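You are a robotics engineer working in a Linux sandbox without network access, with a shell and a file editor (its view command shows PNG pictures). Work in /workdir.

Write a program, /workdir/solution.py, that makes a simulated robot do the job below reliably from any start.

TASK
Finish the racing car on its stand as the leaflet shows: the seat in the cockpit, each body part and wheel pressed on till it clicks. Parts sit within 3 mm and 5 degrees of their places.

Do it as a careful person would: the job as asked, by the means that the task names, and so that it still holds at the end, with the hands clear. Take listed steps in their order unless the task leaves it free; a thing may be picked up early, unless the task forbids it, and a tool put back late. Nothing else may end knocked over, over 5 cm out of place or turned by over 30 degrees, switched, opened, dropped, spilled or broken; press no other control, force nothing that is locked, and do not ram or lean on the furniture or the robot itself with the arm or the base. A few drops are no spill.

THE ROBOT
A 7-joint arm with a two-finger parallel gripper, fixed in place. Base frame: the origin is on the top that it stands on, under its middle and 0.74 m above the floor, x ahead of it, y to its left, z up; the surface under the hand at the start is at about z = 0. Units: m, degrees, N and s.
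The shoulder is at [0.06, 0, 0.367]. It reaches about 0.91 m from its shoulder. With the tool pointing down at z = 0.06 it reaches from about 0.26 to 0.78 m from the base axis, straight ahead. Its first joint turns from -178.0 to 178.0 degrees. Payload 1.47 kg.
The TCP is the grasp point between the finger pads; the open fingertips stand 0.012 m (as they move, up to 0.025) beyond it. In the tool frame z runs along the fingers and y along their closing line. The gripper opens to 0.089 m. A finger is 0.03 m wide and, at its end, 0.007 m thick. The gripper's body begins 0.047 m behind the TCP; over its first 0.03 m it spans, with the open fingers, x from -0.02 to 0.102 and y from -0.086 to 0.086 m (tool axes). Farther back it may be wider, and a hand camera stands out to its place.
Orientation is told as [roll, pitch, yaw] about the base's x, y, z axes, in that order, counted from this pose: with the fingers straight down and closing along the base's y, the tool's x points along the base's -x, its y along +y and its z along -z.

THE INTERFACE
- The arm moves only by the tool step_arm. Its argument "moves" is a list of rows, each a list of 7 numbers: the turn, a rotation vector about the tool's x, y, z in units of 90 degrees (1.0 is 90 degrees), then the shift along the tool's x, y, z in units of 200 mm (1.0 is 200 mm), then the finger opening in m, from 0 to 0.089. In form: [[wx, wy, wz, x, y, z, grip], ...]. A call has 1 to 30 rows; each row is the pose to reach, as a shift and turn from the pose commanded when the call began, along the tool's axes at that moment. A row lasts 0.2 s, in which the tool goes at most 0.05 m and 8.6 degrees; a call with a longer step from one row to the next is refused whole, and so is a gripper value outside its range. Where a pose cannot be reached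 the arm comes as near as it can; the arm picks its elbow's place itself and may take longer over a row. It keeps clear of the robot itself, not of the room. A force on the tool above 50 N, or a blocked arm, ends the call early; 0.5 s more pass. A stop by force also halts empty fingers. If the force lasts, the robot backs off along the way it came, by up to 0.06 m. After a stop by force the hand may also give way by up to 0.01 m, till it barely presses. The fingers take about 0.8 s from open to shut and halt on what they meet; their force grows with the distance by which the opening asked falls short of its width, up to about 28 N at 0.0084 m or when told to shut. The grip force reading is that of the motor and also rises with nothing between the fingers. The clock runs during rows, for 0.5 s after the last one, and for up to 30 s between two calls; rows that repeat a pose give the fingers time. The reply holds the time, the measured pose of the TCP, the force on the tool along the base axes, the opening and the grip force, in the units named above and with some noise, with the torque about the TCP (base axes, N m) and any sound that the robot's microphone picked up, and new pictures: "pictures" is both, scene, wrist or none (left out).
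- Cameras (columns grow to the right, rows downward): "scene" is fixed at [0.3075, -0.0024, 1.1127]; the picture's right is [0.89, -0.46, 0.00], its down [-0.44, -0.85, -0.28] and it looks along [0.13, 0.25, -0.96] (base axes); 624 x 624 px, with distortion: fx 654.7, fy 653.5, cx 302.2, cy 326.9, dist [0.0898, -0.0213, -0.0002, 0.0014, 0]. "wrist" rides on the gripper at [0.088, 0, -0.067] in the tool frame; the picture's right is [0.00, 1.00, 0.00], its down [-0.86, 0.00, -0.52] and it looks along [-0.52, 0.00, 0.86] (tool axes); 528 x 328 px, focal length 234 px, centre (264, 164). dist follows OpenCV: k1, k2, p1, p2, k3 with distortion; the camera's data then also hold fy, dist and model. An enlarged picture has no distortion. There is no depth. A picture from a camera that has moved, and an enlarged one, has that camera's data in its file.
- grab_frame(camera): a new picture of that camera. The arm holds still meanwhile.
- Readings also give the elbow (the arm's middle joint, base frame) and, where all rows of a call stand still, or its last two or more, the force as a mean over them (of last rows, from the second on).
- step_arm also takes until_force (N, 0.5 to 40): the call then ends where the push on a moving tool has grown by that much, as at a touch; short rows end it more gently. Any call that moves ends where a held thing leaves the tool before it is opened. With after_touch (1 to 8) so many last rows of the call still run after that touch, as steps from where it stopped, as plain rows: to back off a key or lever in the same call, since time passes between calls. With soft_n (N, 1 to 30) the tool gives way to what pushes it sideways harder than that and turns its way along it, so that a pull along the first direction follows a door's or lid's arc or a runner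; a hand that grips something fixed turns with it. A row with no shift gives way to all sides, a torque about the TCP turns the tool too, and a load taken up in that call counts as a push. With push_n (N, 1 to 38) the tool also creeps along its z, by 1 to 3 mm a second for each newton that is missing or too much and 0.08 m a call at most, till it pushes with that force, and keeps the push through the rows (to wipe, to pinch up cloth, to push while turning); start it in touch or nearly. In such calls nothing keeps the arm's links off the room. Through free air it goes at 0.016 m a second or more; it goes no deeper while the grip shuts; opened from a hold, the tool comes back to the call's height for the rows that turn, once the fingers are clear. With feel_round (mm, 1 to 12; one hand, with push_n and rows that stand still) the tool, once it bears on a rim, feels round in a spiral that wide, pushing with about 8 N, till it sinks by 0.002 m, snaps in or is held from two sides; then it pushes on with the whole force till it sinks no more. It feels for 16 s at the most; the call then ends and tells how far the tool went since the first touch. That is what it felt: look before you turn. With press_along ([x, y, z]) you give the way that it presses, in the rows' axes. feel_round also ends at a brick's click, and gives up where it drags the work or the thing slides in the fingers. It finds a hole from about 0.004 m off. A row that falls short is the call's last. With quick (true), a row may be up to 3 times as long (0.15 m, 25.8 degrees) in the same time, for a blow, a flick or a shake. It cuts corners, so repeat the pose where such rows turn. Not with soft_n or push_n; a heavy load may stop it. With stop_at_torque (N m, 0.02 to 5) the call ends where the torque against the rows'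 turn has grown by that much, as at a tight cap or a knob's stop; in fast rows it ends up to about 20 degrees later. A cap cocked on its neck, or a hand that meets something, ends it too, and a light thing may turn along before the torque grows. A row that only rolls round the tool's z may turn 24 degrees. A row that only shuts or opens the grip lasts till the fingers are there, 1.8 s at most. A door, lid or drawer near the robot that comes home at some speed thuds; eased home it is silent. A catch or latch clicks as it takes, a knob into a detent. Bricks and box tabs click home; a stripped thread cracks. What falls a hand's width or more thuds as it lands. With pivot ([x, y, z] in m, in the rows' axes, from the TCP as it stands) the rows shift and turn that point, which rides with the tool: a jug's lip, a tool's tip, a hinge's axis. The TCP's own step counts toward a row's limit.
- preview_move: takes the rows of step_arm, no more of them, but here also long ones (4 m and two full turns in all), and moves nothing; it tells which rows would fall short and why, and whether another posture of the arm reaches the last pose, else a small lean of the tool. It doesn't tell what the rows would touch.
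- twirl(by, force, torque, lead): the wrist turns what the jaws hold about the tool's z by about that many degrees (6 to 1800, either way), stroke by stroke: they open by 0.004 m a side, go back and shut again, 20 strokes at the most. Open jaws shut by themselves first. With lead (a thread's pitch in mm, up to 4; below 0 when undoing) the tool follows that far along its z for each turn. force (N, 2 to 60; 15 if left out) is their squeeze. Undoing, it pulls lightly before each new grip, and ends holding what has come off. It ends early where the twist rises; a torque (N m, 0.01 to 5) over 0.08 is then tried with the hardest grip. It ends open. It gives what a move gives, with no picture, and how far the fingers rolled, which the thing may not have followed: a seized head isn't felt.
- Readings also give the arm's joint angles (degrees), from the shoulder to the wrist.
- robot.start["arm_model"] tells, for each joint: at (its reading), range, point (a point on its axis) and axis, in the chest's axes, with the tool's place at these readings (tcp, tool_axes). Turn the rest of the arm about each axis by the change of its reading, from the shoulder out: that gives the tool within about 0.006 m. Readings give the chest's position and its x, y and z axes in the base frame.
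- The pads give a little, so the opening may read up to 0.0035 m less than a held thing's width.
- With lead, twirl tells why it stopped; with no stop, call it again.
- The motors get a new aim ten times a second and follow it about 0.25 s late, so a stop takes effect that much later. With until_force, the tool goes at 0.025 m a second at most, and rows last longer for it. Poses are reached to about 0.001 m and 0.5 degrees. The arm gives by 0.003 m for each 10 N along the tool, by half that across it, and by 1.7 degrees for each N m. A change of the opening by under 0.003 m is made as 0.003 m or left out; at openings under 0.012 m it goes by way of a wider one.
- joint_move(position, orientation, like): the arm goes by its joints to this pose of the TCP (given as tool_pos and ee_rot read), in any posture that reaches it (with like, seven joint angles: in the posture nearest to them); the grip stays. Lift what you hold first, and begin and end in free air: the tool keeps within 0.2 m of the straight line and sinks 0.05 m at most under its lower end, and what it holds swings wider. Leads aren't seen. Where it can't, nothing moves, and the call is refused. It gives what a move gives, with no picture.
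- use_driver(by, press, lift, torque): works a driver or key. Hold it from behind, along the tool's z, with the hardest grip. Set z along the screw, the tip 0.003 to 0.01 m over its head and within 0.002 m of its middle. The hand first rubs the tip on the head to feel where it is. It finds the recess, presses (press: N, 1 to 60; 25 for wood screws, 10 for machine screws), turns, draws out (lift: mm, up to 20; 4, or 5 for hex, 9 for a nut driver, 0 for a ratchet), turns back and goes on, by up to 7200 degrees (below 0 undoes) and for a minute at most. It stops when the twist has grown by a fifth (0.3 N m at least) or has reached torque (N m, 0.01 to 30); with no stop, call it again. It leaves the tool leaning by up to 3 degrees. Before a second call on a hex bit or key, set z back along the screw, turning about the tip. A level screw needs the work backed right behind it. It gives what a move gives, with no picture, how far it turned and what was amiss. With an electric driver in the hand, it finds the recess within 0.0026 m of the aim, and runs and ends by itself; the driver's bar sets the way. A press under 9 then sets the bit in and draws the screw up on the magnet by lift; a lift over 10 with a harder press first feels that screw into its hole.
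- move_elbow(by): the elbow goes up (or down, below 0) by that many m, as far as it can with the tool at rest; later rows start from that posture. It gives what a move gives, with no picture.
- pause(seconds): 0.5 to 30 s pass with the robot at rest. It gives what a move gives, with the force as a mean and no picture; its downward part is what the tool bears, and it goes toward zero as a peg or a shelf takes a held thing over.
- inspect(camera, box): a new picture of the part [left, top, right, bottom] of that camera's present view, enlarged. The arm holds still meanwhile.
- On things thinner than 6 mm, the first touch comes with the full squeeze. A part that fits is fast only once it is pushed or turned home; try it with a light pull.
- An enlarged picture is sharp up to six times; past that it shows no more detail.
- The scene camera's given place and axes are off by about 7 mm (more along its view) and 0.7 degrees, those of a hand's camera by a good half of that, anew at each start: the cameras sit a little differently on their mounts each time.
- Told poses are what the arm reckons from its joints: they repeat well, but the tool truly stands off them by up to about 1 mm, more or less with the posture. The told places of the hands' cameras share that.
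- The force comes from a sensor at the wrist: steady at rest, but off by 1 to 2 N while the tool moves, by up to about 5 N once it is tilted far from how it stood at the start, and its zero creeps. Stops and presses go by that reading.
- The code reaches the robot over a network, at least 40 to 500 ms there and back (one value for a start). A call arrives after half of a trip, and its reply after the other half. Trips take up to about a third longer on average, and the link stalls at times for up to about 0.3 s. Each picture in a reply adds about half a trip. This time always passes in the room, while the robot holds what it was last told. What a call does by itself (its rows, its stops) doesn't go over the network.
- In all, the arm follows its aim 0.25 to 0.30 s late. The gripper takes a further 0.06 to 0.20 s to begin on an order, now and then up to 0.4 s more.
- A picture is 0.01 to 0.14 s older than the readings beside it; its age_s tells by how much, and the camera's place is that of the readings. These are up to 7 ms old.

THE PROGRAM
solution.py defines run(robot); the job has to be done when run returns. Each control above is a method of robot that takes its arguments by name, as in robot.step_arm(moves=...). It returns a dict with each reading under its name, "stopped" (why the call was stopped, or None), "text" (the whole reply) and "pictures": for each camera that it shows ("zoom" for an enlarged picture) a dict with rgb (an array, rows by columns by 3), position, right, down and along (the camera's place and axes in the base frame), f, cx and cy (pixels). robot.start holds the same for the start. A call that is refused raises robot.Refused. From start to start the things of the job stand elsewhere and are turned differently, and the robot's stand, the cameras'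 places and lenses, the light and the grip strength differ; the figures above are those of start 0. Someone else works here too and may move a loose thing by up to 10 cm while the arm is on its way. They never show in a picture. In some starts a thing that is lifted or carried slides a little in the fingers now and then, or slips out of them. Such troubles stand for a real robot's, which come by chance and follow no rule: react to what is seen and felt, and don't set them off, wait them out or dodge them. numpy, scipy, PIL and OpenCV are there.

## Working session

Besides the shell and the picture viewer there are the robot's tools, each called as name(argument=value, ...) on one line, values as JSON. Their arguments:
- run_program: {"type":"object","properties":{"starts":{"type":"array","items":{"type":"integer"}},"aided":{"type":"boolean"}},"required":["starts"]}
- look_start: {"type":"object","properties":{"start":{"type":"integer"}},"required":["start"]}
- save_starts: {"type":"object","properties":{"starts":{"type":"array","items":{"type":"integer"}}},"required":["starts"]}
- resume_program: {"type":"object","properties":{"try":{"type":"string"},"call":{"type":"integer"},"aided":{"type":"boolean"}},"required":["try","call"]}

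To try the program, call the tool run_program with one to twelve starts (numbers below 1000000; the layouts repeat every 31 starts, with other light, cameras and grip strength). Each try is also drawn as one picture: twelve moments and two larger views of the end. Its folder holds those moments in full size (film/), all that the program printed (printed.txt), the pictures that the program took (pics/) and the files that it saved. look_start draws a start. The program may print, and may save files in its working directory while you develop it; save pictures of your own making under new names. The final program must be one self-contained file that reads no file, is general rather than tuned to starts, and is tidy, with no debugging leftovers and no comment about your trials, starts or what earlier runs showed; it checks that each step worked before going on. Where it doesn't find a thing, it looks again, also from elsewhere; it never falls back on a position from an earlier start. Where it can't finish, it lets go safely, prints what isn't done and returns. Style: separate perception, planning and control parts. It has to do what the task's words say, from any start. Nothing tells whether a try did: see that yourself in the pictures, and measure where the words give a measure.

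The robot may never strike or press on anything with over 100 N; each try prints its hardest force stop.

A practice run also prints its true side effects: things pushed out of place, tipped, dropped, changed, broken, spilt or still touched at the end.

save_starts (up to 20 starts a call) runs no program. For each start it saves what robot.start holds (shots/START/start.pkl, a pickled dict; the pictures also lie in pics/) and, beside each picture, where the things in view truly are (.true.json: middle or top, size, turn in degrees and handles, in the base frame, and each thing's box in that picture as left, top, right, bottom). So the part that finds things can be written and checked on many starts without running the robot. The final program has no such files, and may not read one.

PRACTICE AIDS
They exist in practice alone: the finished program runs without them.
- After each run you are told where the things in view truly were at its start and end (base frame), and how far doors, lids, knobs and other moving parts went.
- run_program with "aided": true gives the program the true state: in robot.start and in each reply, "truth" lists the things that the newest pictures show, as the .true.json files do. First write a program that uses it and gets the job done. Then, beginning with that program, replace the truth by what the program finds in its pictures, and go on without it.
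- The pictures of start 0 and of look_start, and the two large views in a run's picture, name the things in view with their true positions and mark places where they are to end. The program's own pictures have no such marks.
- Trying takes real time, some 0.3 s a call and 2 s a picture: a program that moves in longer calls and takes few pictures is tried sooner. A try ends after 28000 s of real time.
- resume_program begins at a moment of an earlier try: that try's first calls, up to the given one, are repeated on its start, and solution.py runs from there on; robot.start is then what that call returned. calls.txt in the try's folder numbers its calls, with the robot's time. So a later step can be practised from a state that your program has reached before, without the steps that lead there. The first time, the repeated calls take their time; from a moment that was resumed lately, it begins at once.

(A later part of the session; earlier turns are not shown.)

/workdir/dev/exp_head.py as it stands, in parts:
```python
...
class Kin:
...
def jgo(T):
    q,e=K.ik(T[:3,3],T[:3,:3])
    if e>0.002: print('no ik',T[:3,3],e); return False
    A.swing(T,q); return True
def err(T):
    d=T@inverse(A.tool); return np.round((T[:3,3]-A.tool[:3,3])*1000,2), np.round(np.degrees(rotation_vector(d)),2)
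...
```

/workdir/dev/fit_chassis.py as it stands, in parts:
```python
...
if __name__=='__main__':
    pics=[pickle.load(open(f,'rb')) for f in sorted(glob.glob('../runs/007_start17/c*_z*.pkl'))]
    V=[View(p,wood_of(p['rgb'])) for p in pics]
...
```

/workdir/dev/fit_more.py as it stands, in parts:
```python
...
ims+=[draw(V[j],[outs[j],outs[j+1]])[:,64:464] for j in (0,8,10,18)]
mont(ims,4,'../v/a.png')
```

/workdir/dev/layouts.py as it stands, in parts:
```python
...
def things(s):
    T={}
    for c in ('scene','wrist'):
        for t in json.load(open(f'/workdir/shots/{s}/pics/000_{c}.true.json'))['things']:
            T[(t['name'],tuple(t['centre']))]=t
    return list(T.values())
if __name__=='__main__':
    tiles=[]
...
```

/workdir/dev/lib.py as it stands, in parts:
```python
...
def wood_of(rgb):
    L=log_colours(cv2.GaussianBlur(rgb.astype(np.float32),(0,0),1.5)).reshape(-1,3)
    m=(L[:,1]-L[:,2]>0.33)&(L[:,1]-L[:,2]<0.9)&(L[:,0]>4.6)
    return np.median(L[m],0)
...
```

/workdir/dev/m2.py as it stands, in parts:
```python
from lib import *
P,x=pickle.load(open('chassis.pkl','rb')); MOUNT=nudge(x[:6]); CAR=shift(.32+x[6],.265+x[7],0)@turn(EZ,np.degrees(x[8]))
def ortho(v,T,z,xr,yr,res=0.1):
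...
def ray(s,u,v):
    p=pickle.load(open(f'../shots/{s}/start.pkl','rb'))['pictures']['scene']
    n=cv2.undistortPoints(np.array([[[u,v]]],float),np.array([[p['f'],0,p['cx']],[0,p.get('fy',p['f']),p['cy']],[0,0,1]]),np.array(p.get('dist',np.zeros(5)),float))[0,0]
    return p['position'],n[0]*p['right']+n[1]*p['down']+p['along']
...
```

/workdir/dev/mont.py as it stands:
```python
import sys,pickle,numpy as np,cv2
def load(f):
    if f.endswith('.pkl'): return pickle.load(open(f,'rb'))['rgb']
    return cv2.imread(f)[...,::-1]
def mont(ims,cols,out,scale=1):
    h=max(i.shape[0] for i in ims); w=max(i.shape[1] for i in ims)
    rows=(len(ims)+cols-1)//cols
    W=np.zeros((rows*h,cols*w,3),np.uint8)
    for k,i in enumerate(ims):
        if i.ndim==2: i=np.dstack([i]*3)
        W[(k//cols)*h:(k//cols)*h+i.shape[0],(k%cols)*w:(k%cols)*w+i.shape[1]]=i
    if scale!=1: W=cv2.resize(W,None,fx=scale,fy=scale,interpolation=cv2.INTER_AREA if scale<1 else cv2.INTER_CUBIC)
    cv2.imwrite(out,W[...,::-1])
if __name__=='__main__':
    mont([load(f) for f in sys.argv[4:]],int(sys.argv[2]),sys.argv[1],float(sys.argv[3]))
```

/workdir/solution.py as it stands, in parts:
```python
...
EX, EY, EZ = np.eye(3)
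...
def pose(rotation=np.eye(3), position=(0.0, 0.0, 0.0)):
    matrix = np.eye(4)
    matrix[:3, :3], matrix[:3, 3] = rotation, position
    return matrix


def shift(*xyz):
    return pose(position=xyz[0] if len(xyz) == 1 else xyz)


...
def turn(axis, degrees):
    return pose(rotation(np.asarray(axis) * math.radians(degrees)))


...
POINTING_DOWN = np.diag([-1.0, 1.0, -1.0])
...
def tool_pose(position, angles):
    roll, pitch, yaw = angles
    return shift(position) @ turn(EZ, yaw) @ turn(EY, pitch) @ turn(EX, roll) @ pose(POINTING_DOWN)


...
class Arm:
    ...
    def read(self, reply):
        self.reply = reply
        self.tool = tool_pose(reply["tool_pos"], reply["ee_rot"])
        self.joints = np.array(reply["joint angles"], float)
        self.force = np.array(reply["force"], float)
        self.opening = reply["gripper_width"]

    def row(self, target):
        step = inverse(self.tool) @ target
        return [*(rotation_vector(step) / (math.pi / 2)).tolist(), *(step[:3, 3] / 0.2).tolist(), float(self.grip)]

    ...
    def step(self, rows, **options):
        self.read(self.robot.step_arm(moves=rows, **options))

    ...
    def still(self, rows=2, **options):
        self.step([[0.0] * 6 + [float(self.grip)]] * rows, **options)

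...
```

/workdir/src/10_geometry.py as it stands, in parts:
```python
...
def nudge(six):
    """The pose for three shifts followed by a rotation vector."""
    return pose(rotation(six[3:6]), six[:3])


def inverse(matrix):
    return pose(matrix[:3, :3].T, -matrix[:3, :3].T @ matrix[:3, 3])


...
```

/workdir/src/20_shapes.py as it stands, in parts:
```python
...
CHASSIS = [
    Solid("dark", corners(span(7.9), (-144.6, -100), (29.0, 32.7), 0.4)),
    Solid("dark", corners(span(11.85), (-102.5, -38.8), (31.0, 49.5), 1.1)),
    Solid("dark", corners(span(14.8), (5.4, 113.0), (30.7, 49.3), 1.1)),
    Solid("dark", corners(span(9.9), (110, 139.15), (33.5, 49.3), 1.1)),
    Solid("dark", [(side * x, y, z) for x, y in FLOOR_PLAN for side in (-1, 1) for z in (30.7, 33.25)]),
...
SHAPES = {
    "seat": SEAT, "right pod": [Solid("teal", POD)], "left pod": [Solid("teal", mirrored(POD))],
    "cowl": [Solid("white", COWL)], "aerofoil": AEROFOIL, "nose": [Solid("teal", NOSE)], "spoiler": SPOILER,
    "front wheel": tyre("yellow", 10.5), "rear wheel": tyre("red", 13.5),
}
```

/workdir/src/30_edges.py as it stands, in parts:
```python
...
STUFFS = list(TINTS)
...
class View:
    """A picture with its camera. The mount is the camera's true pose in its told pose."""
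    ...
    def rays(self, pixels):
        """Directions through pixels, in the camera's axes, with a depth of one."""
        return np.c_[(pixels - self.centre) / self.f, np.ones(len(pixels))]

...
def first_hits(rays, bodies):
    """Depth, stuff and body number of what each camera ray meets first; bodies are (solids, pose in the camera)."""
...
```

run_program(starts=[25], aided=true)

```text
start 25: the program ran to its end; ended at 168 s after 111 calls; force stops 0; side effects: none; picture: runs/008_start25/film.png
truly, at the start (base frame, m): racing seat middle [0.62, 0.177, 0.018], turned 100.0 degrees; front aerofoil middle [0.219, 0.264, 0.008], turned -94.0 degrees; nose cone middle [0.5, 0.306, 0.009], turned -165.0 degrees; left side pod middle [0.301, 0.296, 0.012], turned -23.0 degrees; right side pod middle [0.295, 0.143, 0.012], turned -73.0 degrees; engine cowl middle [0.069, 0.432, 0.018], turned 137.0 degrees; tail spoiler middle [0.628, 0.29, 0.021], turned -179.0 degrees; yellow-ringed slick tyre middle [0.256, 0.375, 0.024], turned 0.0 degrees; red-ringed slick tyre middle [0.18, 0.375, 0.024], turned 0.0 degrees; yellow-ringed slick tyre middle [0.584, 0.375, 0.024], turned 0.0 degrees; red-ringed slick tyre middle [0.66, 0.375, 0.024], turned 0.0 degrees
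truly, at the end (base frame, m): racing seat middle [0.62, 0.175, 0.018], turned 100.0 degrees; front aerofoil middle [0.218, 0.266, 0.008], turned -94.0 degrees; nose cone middle [0.5, 0.306, 0.009], turned -164.0 degrees; left side pod middle [0.301, 0.296, 0.012], turned -23.0 degrees; right side pod middle [0.388, 0.111, 0.012], turned -38.0 degrees; engine cowl middle [0.069, 0.432, 0.018], turned 137.0 degrees; tail spoiler middle [0.63, 0.289, 0.021], turned -179.0 degrees; yellow-ringed slick tyre middle [0.256, 0.375, 0.024], turned 0.0 degrees; red-ringed slick tyre middle [0.18, 0.375, 0.024], turned 0.0 degrees; yellow-ringed slick tyre middle [0.584, 0.375, 0.024], turned 0.0 degrees; red-ringed slick tyre middle [0.66, 0.375, 0.024], turned 0.0 degrees; car leaflet middle [0.371, 0.564, 0.133], turned 3.0 degrees
down [0.6  1.   0.28] [ 0.2 -0.1  0.1]
  down [ 0.   -1.    0.08] [ 0.2 -0.1  0.1] [-0.3  0.2 -0.1]
  shut [-0.4  -0.8  -0.02] [-0.09 -0.3  -0.  ] 0.0568 27.9 [-0.1  0.1  0. ] 154.7
  lifted 0.0568 27.6
[ 5.21998570e+01  3.32034905e+01  5.53574438e-04  1.33002204e+02
 -8.81545639e+01  1.07735522e+02  1.65593397e+02] 3.0182194481103634e-16
it found no way there; nothing moved
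{'stopped': None, 'text': "would fall short: row 12 (row 12: the arm would meet the robot's body; short by 0.034 m and 6.0 degrees; another posture of the arm reaches the last pose)", 'would fall short': "row 12 (row 12: the arm would meet the robot's body; short by 0.034 m and 6.0 degrees; another posture of the arm reaches the last pose)", 'truth': [{'name': 'racing seat', 'centre': [0.62, 0.175, 0.018], 'size': [0.02, 0.032, 0.036], 'yaw': 100.0, 'tilt': 0, 'foot_top_z': [0.0, 0.036]}, {'name': 'front aerofoil', 'centre': [0.218, 0.266, 0.008], 'size': [0.105, 0.029, 0.015], 'yaw': -94.0, 'tilt': 0, 'foot_top_z': [0.0, 0.015]}, {'name': 'nose cone', 'centre': [0.5, 0.306, 0.009], 'size': [0.028, 0.101, 0.018], 'yaw': -164.0, 'tilt': 0, 'foot_top_z': [0.0, 0.018]}, {'name': 'left side pod', 'centre': [0.301, 0.296, 0.012], 'size': [0.026, 0.057, 0.023], 'yaw': -23.0, 'tilt': 0, 'foot_top_z': [0.0, 0.023]}, {'name': 'right side pod', 'centre': [0.388, 0.111, 0.012], 'size': [0.026, 0.057, 0.023], 'yaw': -38.0, 'tilt': 0, 'foot_top_z': [0.0, 0.023]}, {'name': 'engine cowl', 'centre': [0.069, 0.432, 0.018], 'size': [0.029, 0.101, 0.035], 'yaw': 137.0, 'tilt': 0, 'foot_top_z': [0.0, 0.035]}, {'name': 'tail spoiler', 'centre': [0.63, 0.289, 0.021], 'size': [0.057, 0.027, 0.041], 'yaw': -179.0, 'tilt': 0, 'foot_top_z': [0.0, 0.041]}, {'name': 'yellow-ringed slick tyre', 'centre': [0.256, 0.375, 0.024], 'size': [0.042, 0.042, 0.02], 'yaw': 0.0, 'tilt': 88, 'foot_top_z': [0.003, 0.045]}, {'name': 'red-ringed slick tyre', 'centre': [0.18, 0.375, 0.024], 'size': [0.042, 0.042, 0.026], 'yaw': 0.0, 'tilt': 90, 'foot_top_z': [0.003, 0.045]}, {'name': 'yellow-ringed slick tyre', 'centre': [0.584, 0.375, 0.024], 'size': [0.042, 0.042, 0.02], 'yaw': 0.0, 'tilt': 88, 'foot_top_z': [0.003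, 0.045]}, {'name': 'red-ringed slick tyre', 'centre': [0.66, 0.375, 0.024], 'size': [0.042, 0.042, 0.026], 'yaw': 0.0, 'tilt': 90, 'foot_top_z': [0.003, 0.045]}, {'name': 'car leaflet', 'centre': [0.371, 0.564, 0.133], 'size': [0.42, 0.193, 0.265], 'yaw': 3.0, 'tilt': 0, 'foot_top_z': [0.0, 0.265]}], 'pictures': {}}
```

```bash
cd /workdir; R=runs/008_start25; grep -v '^\[\|^{\|^ [-0-9]' $R/printed.txt | cut -c1-150; ls $R/*.pkl | xargs -n1 basename | tr '\n' ' '; python3 dev/mont.py v/a.png 3 0.9 $R/*_h.pkl
```

```text
racing seat swing [-0.26 -0.06 -0.1 ] [-0.12  0.08 -0.  ]
   [0.74 0.94 0.5 ] [ 0.02 -0.1  -0.1 ]
   [ 0.04 -1.06 -0.1 ] [ 0.02 -0.1  -0.1 ]
   [-0.46  0.14  0.1 ] [ 0.02 -0.1  -0.1 ]
   [0.54 0.64 0.  ] [ 0.02 -0.1   0.4 ]
  down [-1.06 -0.66 -0.4 ] [-0.02  0.1  -0.1 ]
  down [0.24 0.04 0.3 ] [-0.02  0.1  -0.1 ] [-0.1  0.1  0.3]
  shut [ 0.24 -0.06  0.2 ] [-0.02  0.1  -0.1 ] 0.02 28.0 [0.  0.2 0.3] 15.0
  lifted 0.02 28.1
it found no way there; nothing moved
front aerofoil swing [0.5  0.2  0.09] [-0.1   0.01  0.  ]
   [-0.6   0.   -0.01] [ 0.1  -0.01  0.2 ]
   [-0.4   0.4   0.09] [ 0.   0.  -0.3]
   [ 0.2  -0.6   0.19] [0.  0.  0.2]
   [ 0.2  -0.5   0.19] [0.  0.  0.2]
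  down [-0.1   0.7  -0.51] [ 0.1  -0.01 -0.4 ]
  down [0.6  0.2  0.29] [0.01 0.1  0.2 ] [0.1 0.2 0. ]
  shut [0.5  0.1  0.19] [0.01 0.1  0.2 ] 0.0229 28.0 [0.1 0.2 0.4] 39.1
  lifted 0.0229 27.3
it found no way there; nothing moved
nose cone swing [ 0.17 -0.03  0.04] [0.1  0.03 0.1 ]
   [-0.13 -0.73  0.04] [0.1  0.03 0.1 ]
   [0.07 0.47 0.34] [0.1  0.03 0.1 ]
   [-0.63 -0.53 -0.96] [-0.33 -0.3  -0.4 ]
   [ 0.47  0.27 -0.16] [0.1  0.03 0.1 ]
  down [-0.13 -0.13  0.54] [0.1  0.03 0.1 ]
  down [ 0.17 -0.03  0.34] [0.1  0.03 0.1 ] [0.1 0.2 0.4]
  shut [-0.33  0.77  0.24] [-0.23  0.46  0.1 ] 0.0252 27.5 [-0.1  0.1  0.7] 64.1
  lifted 0.0252 27.6
it found no way there; nothing moved
right side pod swing [ 0.37 -0.03 -0.2 ] [0.16 0.15 0.2 ]
   [ 0.37 -0.53  0.3 ] [ 0.02 -0.41 -0.2 ]
   [-0.23  0.47  0.3 ] [-0.38  0.2  -0.3 ]
   [ 0.07 -0.63 -0.5 ] [0.38 0.12 0.3 ]
   [-0.83  0.27 -0.3 ] [-0.04 -0.22  0.3 ]
  down [-0.13  0.17  0.2 ] [-0.25  0.13 -0.2 ]
  down [-0.13  0.27 -0.  ] [-0.04 -0.22 -0.2 ] [-0.2 -0.2 -0.1]
  shut [0.27 0.37 0.1 ] [ 0.06 -0.19 -0.2 ] 0.0 22.5 [-0.2  0.2  0.2] 90.3
  lifted 0.0 22.8
engine cowl swing [0.4  0.19 0.52] [ 0.07 -0.07 -0.  ]
   [-0.3  -0.71 -0.38] [ 0.14  0.   -0.  ]
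   [-0.2  -0.41 -0.68] [ 0.07 -0.07 -0.  ]
   [0.1  1.19 0.42] [-0.22  0.35 -0.1 ]
   [-0.4  -0.41  0.82] [ 0.15 -0.14 -0.  ]
  down [ 0.4  -0.11 -0.28] [ 0.15 -0.14 -0.  ]
  down [-0.5  -0.41 -0.38] [-0.29  0.27 -0.  ] [0.  0.3 0.1]
  shut [-0.5  -0.21 -0.38] [-0.22  0.2  -0.  ] 0.0284 27.9 [0.  0.3 0.1] 127.7
  lifted 0.0284 27.9
it found no way there; nothing moved
tail spoiler swing [ 0.2  -0.2  -0.12] [0.1 0.2 0.1]
   [ 0.1  -0.3  -0.02] [-0.19 -0.4   0.1 ]
   [-0.1   0.5  -0.22] [ 0.2 -0.1 -0.4]
   [-0.1   0.4  -0.32] [-0.1  0.3  0.1]
   [-0.1  -1.1   0.08] [-0.1  0.3  0.1]
  down [0.6  1.   0.28] [ 0.2 -0.1  0.1]
  down [ 0.   -1.    0.08] [ 0.2 -0.1  0.1] [-0.3  0.2 -0.1]
  shut [-0.4  -0.8  -0.02] [-0.09 -0.3  -0.  ] 0.0568 27.9 [-0.1  0.1  0. ] 154.7
  lifted 0.0568 27.6
it found no way there; nothing moved
engine_cowl_h.pkl engine_cowl_w.pkl front_aerofoil_h.pkl front_aerofoil_w.pkl nose_cone_h.pkl nose_cone_w.pkl racing_seat_h.pkl racing_seat_w.pkl right_side_pod_h.pkl right_side_pod_s.pkl right_side_pod_w.pkl tail_spoiler_h.pkl tail_spoiler_w.pkl 
```

View /workdir/v/a.png

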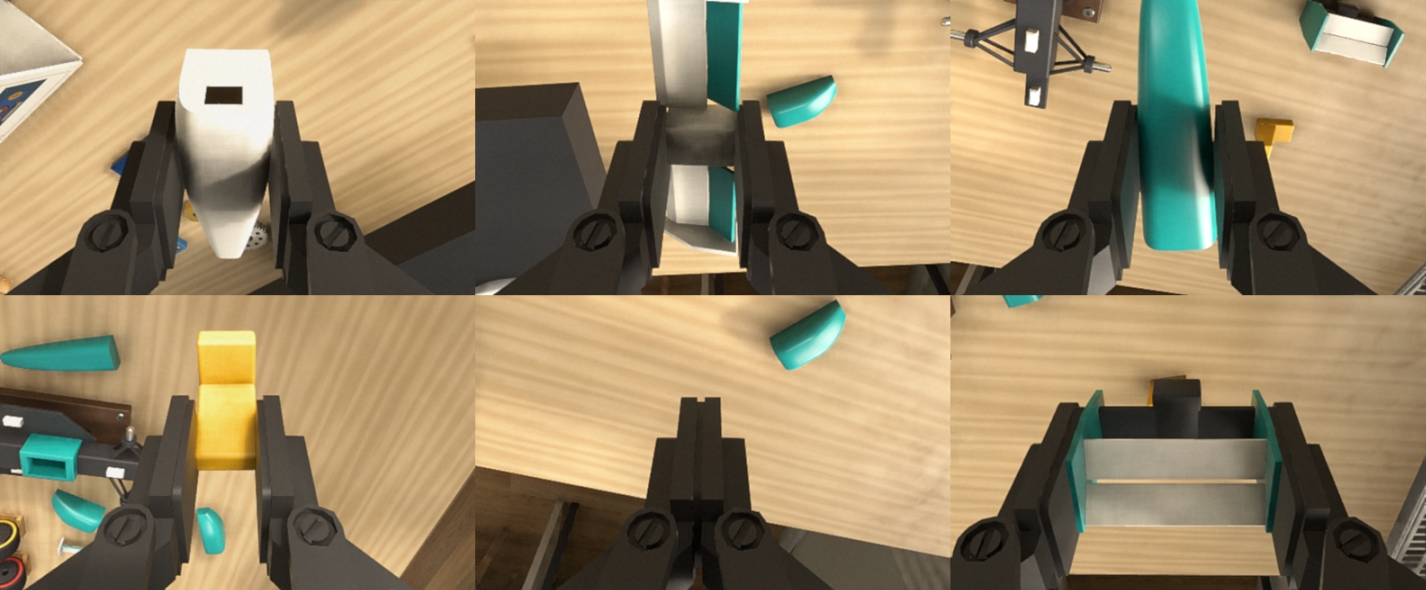

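```bash
cd /workdir; cat src/*.py dev/exp_head.py > solution.py; cat >> solution.py <<'EOF'
def run(robot):
    global A,K
    A=Arm(robot); K=Kin(robot.start)
    G=tool_pose([0.42,0.1,0.16],[0,0,-120]); jgo(G)
    def show(tag): print(tag,A.reply['t'],*err(G),A.joints)
    show('swing')
    for k in range(8): A.read(robot.pause(seconds=0.5)); show('pause')
    for k in range(4): A.still(1); show('still')
    for d in ([0,0,.02],[0,0,.02],[0,0,.005],[0,0,.005],[.001,0,0],[.0005,0,0],[0,.0005,0],[0,0,.01],[0,0,-.03],[0,0,.03]):
        A.step([[0,0,0,*[x/0.2 for x in d],A.grip]]); G=G@shift(d); show(d)
        A.read(robot.pause(seconds=0.5)); show('   pause')
    jgo(G); show('swing')
    for az in (0,25,50,90):
      for ry in (-90,-180,-270,-20):
        out=[]
        for tilt in (0,15,30):
          best=None
          c,s=math.cos(math.radians(az)),math.sin(math.radians(az))
          mk=lambda r,z: shift(0.06,0,0)@turn(EZ,az)@shift(r,0,z)@turn(EY,tilt)@turn(EZ,ry)@pose(POINTING_DOWN)
          if tilt==0: jgo(mk(0.34,0.16))
          lo,hi=0.08,0.32
          for it in range(5):
            r=(lo+hi)/2; rows=[]
            rep=robot.preview_move(moves=[A.row(mk(0.34,0.1)),A.row(mk(r+0.02,0.08)),A.row(mk(r,0.025))])
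            if 'fall short' in rep['text']: lo=r; why=rep['text']
            else: hi=r
          out.append((tilt,round(hi,3),why[25:75]))
        print(az,ry,out)
EOF
```

```text
(no output)
```

run_program(starts=[25])

```text
start 25: the program ran to its end; ended at 179 s after 290 calls; force stops 0; side effects: none; picture: runs/009_start25/film.png
truly, at the start (base frame, m): racing seat middle [0.62, 0.177, 0.018], turned 100.0 degrees; front aerofoil middle [0.219, 0.264, 0.008], turned -94.0 degrees; nose cone middle [0.5, 0.306, 0.009], turned -165.0 degrees; left side pod middle [0.301, 0.296, 0.012], turned -23.0 degrees; right side pod middle [0.295, 0.143, 0.012], turned -73.0 degrees; engine cowl middle [0.069, 0.432, 0.018], turned 137.0 degrees; tail spoiler middle [0.628, 0.29, 0.021], turned -179.0 degrees; yellow-ringed slick tyre middle [0.256, 0.375, 0.024], turned 0.0 degrees; red-ringed slick tyre middle [0.18, 0.375, 0.024], turned 0.0 degrees; yellow-ringed slick tyre middle [0.584, 0.375, 0.024], turned 0.0 degrees; red-ringed slick tyre middle [0.66, 0.375, 0.024], turned 0.0 degrees
truly, at the end (base frame, m): racing seat middle [0.62, 0.177, 0.018], turned 100.0 degrees; front aerofoil middle [0.219, 0.264, 0.008], turned -94.0 degrees; nose cone middle [0.5, 0.306, 0.009], turned -165.0 degrees; left side pod middle [0.301, 0.296, 0.012], turned -23.0 degrees; right side pod middle [0.295, 0.143, 0.012], turned -73.0 degrees; engine cowl middle [0.069, 0.432, 0.018], turned 137.0 degrees; tail spoiler middle [0.628, 0.29, 0.021], turned -179.0 degrees; yellow-ringed slick tyre middle [0.256, 0.375, 0.024], turned 0.0 degrees; red-ringed slick tyre middle [0.18, 0.375, 0.024], turned 0.0 degrees; yellow-ringed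 slick tyre middle [0.584, 0.375, 0.024], turned 0.0 degrees; red-ringed slick tyre middle [0.66, 0.375, 0.024], turned 0.0 degrees; gear spacer middle [-0.002, 0.285, 0.004], turned 0.0 degrees; bearing bridge middle [-0.066, 0.365, 0.006], turned 0.0 degrees; thumb nut middle [-0.06, 0.285, 0.007], turned 180.0 degrees; thumb nut middle [-0.12, 0.285, 0.007], turned 180.0 degrees; car leaflet middle [0.371, 0.564, 0.133], turned 3.0 degrees
ort ")]
25 -90 [(0, 0.177, "row 3: the arm would meet the robot's body; short "), (15, 0.155, "row 3: the arm would meet the robot's body; short "), (30, 0.14, "row 3: the arm would meet the robot's body; short ")]
25 -180 [(0, 0.14, '3 (row 2: joint 4 at its end (1 is at the shoulder'), (15, 0.125, "row 3: the arm would meet the robot's body; short "), (30, 0.118, "row 3: the arm would meet the robot's body; short ")]
25 -270 [(0, 0.177, "row 3: the arm would meet the robot's body; short "), (15, 0.155, "row 3: the arm would meet the robot's body; short "), (30, 0.14, "row 3: the arm would meet the robot's body; short ")]
25 -20 [(0, 0.2, "row 3: the arm would meet the robot's body; short "), (15, 0.155, "row 3: the arm would meet the robot's body; short "), (30, 0.133, "row 3: the arm would meet the robot's body; short ")]
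50 -90 [(0, 0.23, "row 3: the arm would meet the robot's body; short "), (15, 0.208, "row 3: the arm would meet the robot's body; short "), (30, 0.193, "row 3: the arm would meet the robot's body; short ")]
50 -180 [(0, 0.223, "row 3: the arm would meet the robot's body; short "), (15, 0.208, "row 3: the arm would meet the robot's body; short "), (30, 0.2, "row 3: the arm would meet the robot's body; short ")]
50 -270 [(0, 0.215, "row 3: the arm would meet the robot's body; short "), (15, 0.193, "row 3: the arm would meet the robot's body; short "), (30, 0.185, "row 3: the arm would meet the robot's body; short ")]
50 -20 [(0, 0.268, "row 3: the arm would meet the robot's body; short "), (15, 0.185, "row 3: the arm would meet the robot's body; short "), (30, 0.17, "3 (row 2: the arm would meet the robot's body; sho")]
90 -90 [(0, 0.305, "row 3: the arm would meet the robot's body; short "), (15, 0.283, "row 3: the arm would meet the robot's body; short "), (30, 0.268, "row 3: the arm would meet the robot's body; short ")]
90 -180 [(0, 0.245, "row 3: the arm would meet the robot's body; short "), (15, 0.223, "row 3: the arm would meet the robot's body; short "), (30, 0.223, "row 3: the arm would meet the robot's body; short ")]
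90 -270 [(0, 0.305, "row 3: the arm would meet the robot's body; short "), (15, 0.283, "row 3: the arm would meet the robot's body; short "), (30, 0.268, "row 3: the arm would meet the robot's body; short ")]
90 -20 [(0, 0.32, "row 3: the arm would meet the robot's body; short "), (15, 0.245, "row 3: the arm would meet the robot's body; short "), (30, 0.237, "row 3: the arm would meet the robot's body; short ")]
```

```bash
cd /workdir; R=runs/009_start25; cut -c1-150 $R/printed.txt | head -34;  sed -n 35,38p $R/printed.txt | sed "s/row 3: the arm would meet the robot's body; short/body/g"
```

```text
swing 3.0 [0.4 0.4 0.4] [-0.04  0.14  0.2 ] [ 19.9   0.2  -4.5 148.7   0.   30.9 -44.4]
pause 4.3 [0.2 0.4 0. ] [-0.04  0.14  0.1 ] [ 20.    0.2  -4.5 148.7   0.   30.9 -44.5]
pause 5.6 [0.2 0.4 0. ] [-0.04  0.14  0.1 ] [ 20.    0.2  -4.5 148.7   0.   30.9 -44.5]
pause 7.0 [0.2 0.4 0.1] [-0.04  0.14  0.1 ] [ 20.    0.2  -4.5 148.7   0.   30.9 -44.5]
pause 8.3 [0.2 0.4 0. ] [-0.04  0.14  0.1 ] [ 20.    0.2  -4.5 148.7   0.   30.9 -44.5]
pause 9.6 [0.2 0.4 0.1] [-0.04  0.14  0.1 ] [ 20.    0.2  -4.5 148.7   0.   30.9 -44.5]
pause 11.0 [0.3 0.4 0.1] [-0.04  0.14  0.1 ] [ 20.    0.2  -4.5 148.7   0.   30.9 -44.5]
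pause 12.3 [0.2 0.4 0. ] [-0.04  0.14  0.1 ] [ 20.    0.2  -4.5 148.7   0.   30.9 -44.5]
pause 13.6 [0.2 0.4 0. ] [-0.04  0.14  0.1 ] [ 20.    0.2  -4.5 148.7   0.   30.9 -44.5]
still 14.7 [0.2 0.4 0. ] [-0.04  0.14  0.1 ] [ 20.    0.2  -4.5 148.7   0.   30.9 -44.5]
still 15.7 [0.2 0.4 0. ] [-0.04  0.14  0.1 ] [ 20.    0.2  -4.5 148.7   0.   30.9 -44.5]
still 16.7 [0.2 0.4 0.1] [-0.04  0.14  0.1 ] [ 20.    0.2  -4.5 148.7   0.   30.9 -44.5]
still 17.8 [0.2 0.4 0. ] [-0.04  0.14  0.1 ] [ 20.    0.2  -4.5 148.7   0.   30.9 -44.5]
[0, 0, 0.02] 18.9 [0.  0.3 0. ] [-0.04  0.14  0.  ] [ 19.9   3.8  -4.3 149.    0.6  27.  -44.9]
   pause 20.2 [ 0.3  0.5 -0.1] [-0.04  0.14  0.1 ] [ 19.9   3.7  -4.4 149.1   0.6  27.  -44.9]
[0, 0, 0.02] 21.2 [ 0.  -0.4  0.1] [-0.04  0.14  0.1 ] [ 19.8   7.6  -4.  149.2   1.3  23.1 -45.3]
   pause 22.6 [ 0.3 -0.2  0. ] [-0.04  0.14  0.1 ] [ 19.9   7.5  -4.  149.3   1.3  23.1 -45.3]
[0, 0, 0.005] 23.6 [ 0.1 -0.3 -0.3] [-0.04  0.14  0.1 ] [ 19.8   8.5  -3.9 149.2   1.5  22.2 -45.4]
   pause 25.0 [ 0.3 -0.3 -0.2] [-0.04  0.14  0.1 ] [ 19.8   8.5  -3.9 149.3   1.5  22.1 -45.4]
[0, 0, 0.005] 26.0 [-0.1 -0.5 -0.3] [0.01 0.22 0.1 ] [ 1.550e+01  9.400e+00  1.000e-01  1.492e+02 -2.000e-01  2.120e+01
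 -4.420e+01]
   pause 27.4 [ 0.1 -0.2 -0.1] [-0.04  0.14  0.1 ] [ 1.550e+01  9.400e+00  1.000e-01  1.492e+02 -1.000e-01  2.120e+01
 -4.430e+01]
[0.001, 0, 0] 28.4 [ 0.   -0.13  0.  ] [-0.04  0.14  0.1 ] [ 1.55e+01  9.50e+00  1.00e-01  1.49e+02 -1.00e-01  2.13e+01 -4.42e+01]
   pause 29.7 [ 0.   -0.13  0.  ] [-0.04  0.14  0.1 ] [ 1.55e+01  9.50e+00  1.00e-01  1.49e+02 -1.00e-01  2.12e+01 -4.42e+01]
[0.0005, 0, 0] 30.7 [0.25 0.3  0.  ] [-0.04  0.14  0.1 ] [ 1.55e+01  9.50e+00  1.00e-01  1.49e+02 -1.00e-01  2.12e+01 -4.42e+01]
   pause 32.0 [0.25 0.3  0.  ] [-0.04  0.14  0.1 ] [ 1.55e+01  9.50e+00  1.00e-01  1.49e+02 -1.00e-01  2.12e+01 -4.42e+01]
[0, 0.0005, 0] 33.2 [-0.02 -0.45  0.  ] [-0.04  0.14  0.1 ] [ 1.560e+01  9.700e+00  1.000e-01  1.488e+02 -1.000e-01  2.130e+01
 -4.410e+01]
   pause 34.5 [-0.02 -0.45  0.  ] [-0.04  0.14  0.1 ] [ 1.560e+01  9.700e+00  1.000e-01  1.489e+02 -1.000e-01  2.130e+01
 -4.410e+01]
[0, 0, 0.01] 35.6 [ 0.58  0.15 -0.3 ] [-0.04  0.14  0.1 ] [ 1.550e+01  1.150e+01  1.000e-01  1.488e+02 -2.000e-01  1.950e+01
 -4.420e+01]
   pause 36.9 [ 0.68  0.15 -0.4 ] [-0.04  0.14  0.1 ] [ 1.550e+01  1.150e+01  1.000e-01  1.489e+02 -2.000e-01  1.940e+01
 -4.420e+01]
[0, 0, -0.03] 37.9 [ 0.58 -0.05  0.7 ] [-0.04  0.14  0.  ] [ 1.53e+01  5.80e+00  3.00e-01  1.49e+02 -1.00e-01  2.49e+01 -4.42e+01]
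   pause 39.2 [0.18 0.15 0.5 ] [-0.04  0.14  0.1 ] [ 1.530e+01  5.900e+00  3.000e-01  1.489e+02 -1.000e-01  2.500e+01
 -4.430e+01]
```

```bash
cd /workdir/dev; cat > tints.py <<'EOF'
from lib import *
from layouts import things
NAMES={'racing seat':'seat','right side pod':'right pod','left side pod':'left pod','engine cowl':'cowl','front aerofoil':'aerofoil','nose cone':'nose','tail spoiler':'spoiler','yellow-ringed slick tyre':'front wheel','red-ringed slick tyre':'rear wheel'}
def tpose(t): return shift(*t['centre'][:2],0.024 if 'tyre' in t['name'] else 0)@turn(EZ,t['yaw'])
def labels(v,bodies,step=1):
    u,w=np.meshgrid(np.arange(0,528,step)+.5,np.arange(0,328,step)+.5); px=np.c_[u.ravel(),w.ravel()]
    d,s,o=first_hits(v.rays(px),[(S,inverse(v.camera)@T) for S,T in bodies]); return s.reshape(u.shape)
if __name__=='__main__':
    acc={}
    def add(v,bodies,er,step=1):
        L=labels(v,bodies,step)
        for k,n in enumerate(STUFFS):
            m=cv2.erode((L==k).astype(np.uint8),np.ones((er,er)))>0
            if k==0: m&=(v.tints[::step,::step,0]>-0.6)
            if m.sum()>5:
                x=v.tints[::step,::step][m]; acc.setdefault(n,[]).append(x[np.random.randint(len(x),size=200)])
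    ws=[];tiles=[]
    for s in range(31):
        p=pickle.load(open(f'../shots/{s}/start.pkl','rb'))['pictures']['wrist']; w=wood_of(p['rgb']); ws.append(w); v=View(p,w); tiles.append(p['rgb'])
        add(v,[(SHAPES[NAMES[t['name']]],tpose(t)) for t in things(s) if t['name'] in NAMES],5)
    print(np.array(ws).T.round(2))
    def rep():
        for n,x in acc.items():
            x=np.concatenate(x); print(n,len(x)//200,*[np.percentile(x[:,k],[5,25,50,75,95]).round(2) for k in range(3)])
    rep(); acc={}
    P,x=pickle.load(open('chassis.pkl','rb')); MOUNT=nudge(x[:6]); CAR=shift(.32+x[6],.265+x[7],0)@turn(EZ,np.degrees(x[8]))
    B=[(SHAPES[NAMES[t['name']]],tpose(t)) for t in things(17) if t['name'] in NAMES]+[(CHASSIS,CAR)]; ws=[]
    for f in sorted(glob.glob('../runs/006_start17/p*_z.pkl')+glob.glob('../runs/007_start17/c*_z*.pkl'))[::2]:
        p=pickle.load(open(f,'rb')); w=wood_of(p['rgb']); ws.append(w); add(View(p,w,MOUNT),B,3,2)
    rep(); print(np.percentile(ws,[0,10,50,90,100],axis=0))
    mont(tiles[:30],6,'../v/a.png',0.55)
EOF
python3 tints.py
```

```text
[[ 5.17  5.3   5.29  5.15  5.2   4.89  5.09  5.2   5.37  5.05  5.1   5.18  4.96  5.12  5.05  5.18  5.2   5.3   5.15  5.29  5.22  5.21  5.32  5.08  5.2   5.32  4.87  5.14  5.23  5.23  5.25]
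 [ 0.15  0.18  0.14  0.15  0.18  0.19  0.14  0.11  0.12  0.18  0.18  0.13  0.13  0.14  0.11  0.16  0.13  0.15  0.17  0.15  0.1   0.21  0.17  0.12  0.15  0.15  0.18  0.14  0.13  0.17  0.16]
 [-0.25 -0.27 -0.25 -0.26 -0.29 -0.29 -0.23 -0.28 -0.23 -0.34 -0.28 -0.26 -0.23 -0.24 -0.27 -0.26 -0.27 -0.26 -0.27 -0.28 -0.27 -0.27 -0.29 -0.26 -0.24 -0.27 -0.31 -0.26 -0.25 -0.28 -0.26]]
wood 31 [-0.53 -0.27 -0.01  0.13  0.31] [-0.13 -0.08 -0.02  0.    0.03] [-0.04 -0.    0.03  0.12  0.18]
white 31 [-0.28  0.16  0.3   0.37  0.56] [-0.19 -0.15 -0.12 -0.1  -0.01] [0.03 0.16 0.2  0.24 0.28]
teal 31 [-1.18 -0.49 -0.12  0.03  0.29] [-1.2  -0.92 -0.71 -0.46 -0.06] [0.04 0.13 0.2  0.22 0.24]
yellow 29 [-0.7  -0.47 -0.19  0.05  0.23] [-0.05  0.06  0.12  0.18  0.22] [-1.1  -0.87 -0.65 -0.44 -0.12]
dark 31 [-1.53 -1.17 -0.99 -0.83 -0.21] [-0.13 -0.11 -0.08 -0.01  0.12] [-0.06  0.08  0.19  0.22  0.24]
wood 58 [-0.32 -0.06  0.01  0.06  0.21] [-0.1  -0.01 -0.    0.01  0.02] [-0.03 -0.01  0.    0.02  0.18]
white 39 [-0.48  0.05  0.28  0.34  0.42] [-0.16 -0.14 -0.12 -0.1  -0.02] [0.04 0.16 0.19 0.21 0.26]
teal 46 [-1.14 -0.6  -0.21 -0.05  0.12] [-1.33 -1.09 -0.88 -0.6  -0.11] [0.07 0.16 0.2  0.22 0.24]
yellow 28 [-0.86 -0.55 -0.34 -0.09  0.11] [0.08 0.11 0.15 0.19 0.23] [-1.03 -0.92 -0.77 -0.55 -0.38]
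red 10 [-1.41 -1.27 -1.19 -1.   -0.8 ] [-0.05  0.52  0.74  0.81  0.87] [-0.07 -0.03  0.01  0.07  0.19]
dark 50 [-1.57 -1.19 -0.97 -0.76 -0.42] [-0.14 -0.13 -0.11 -0.06  0.02] [0.   0.15 0.21 0.24 0.26]
brown 26 [-1.59 -1.13 -0.86 -0.66 -0.32] [-0.08  0.01  0.05  0.09  0.13] [-0.06  0.03  0.08  0.11  0.16]
steel 24 [-1.13 -0.31 -0.12  0.09  0.38] [-0.15 -0.11 -0.08 -0.06  0.01] [-0.02  0.1   0.14  0.19  0.24]
[[ 5.012  0.143 -0.299]
 [ 5.073  0.149 -0.292]
 [ 5.157  0.16  -0.275]
 [ 5.285  0.165 -0.249]
 [ 5.334  0.168 -0.227]]
```

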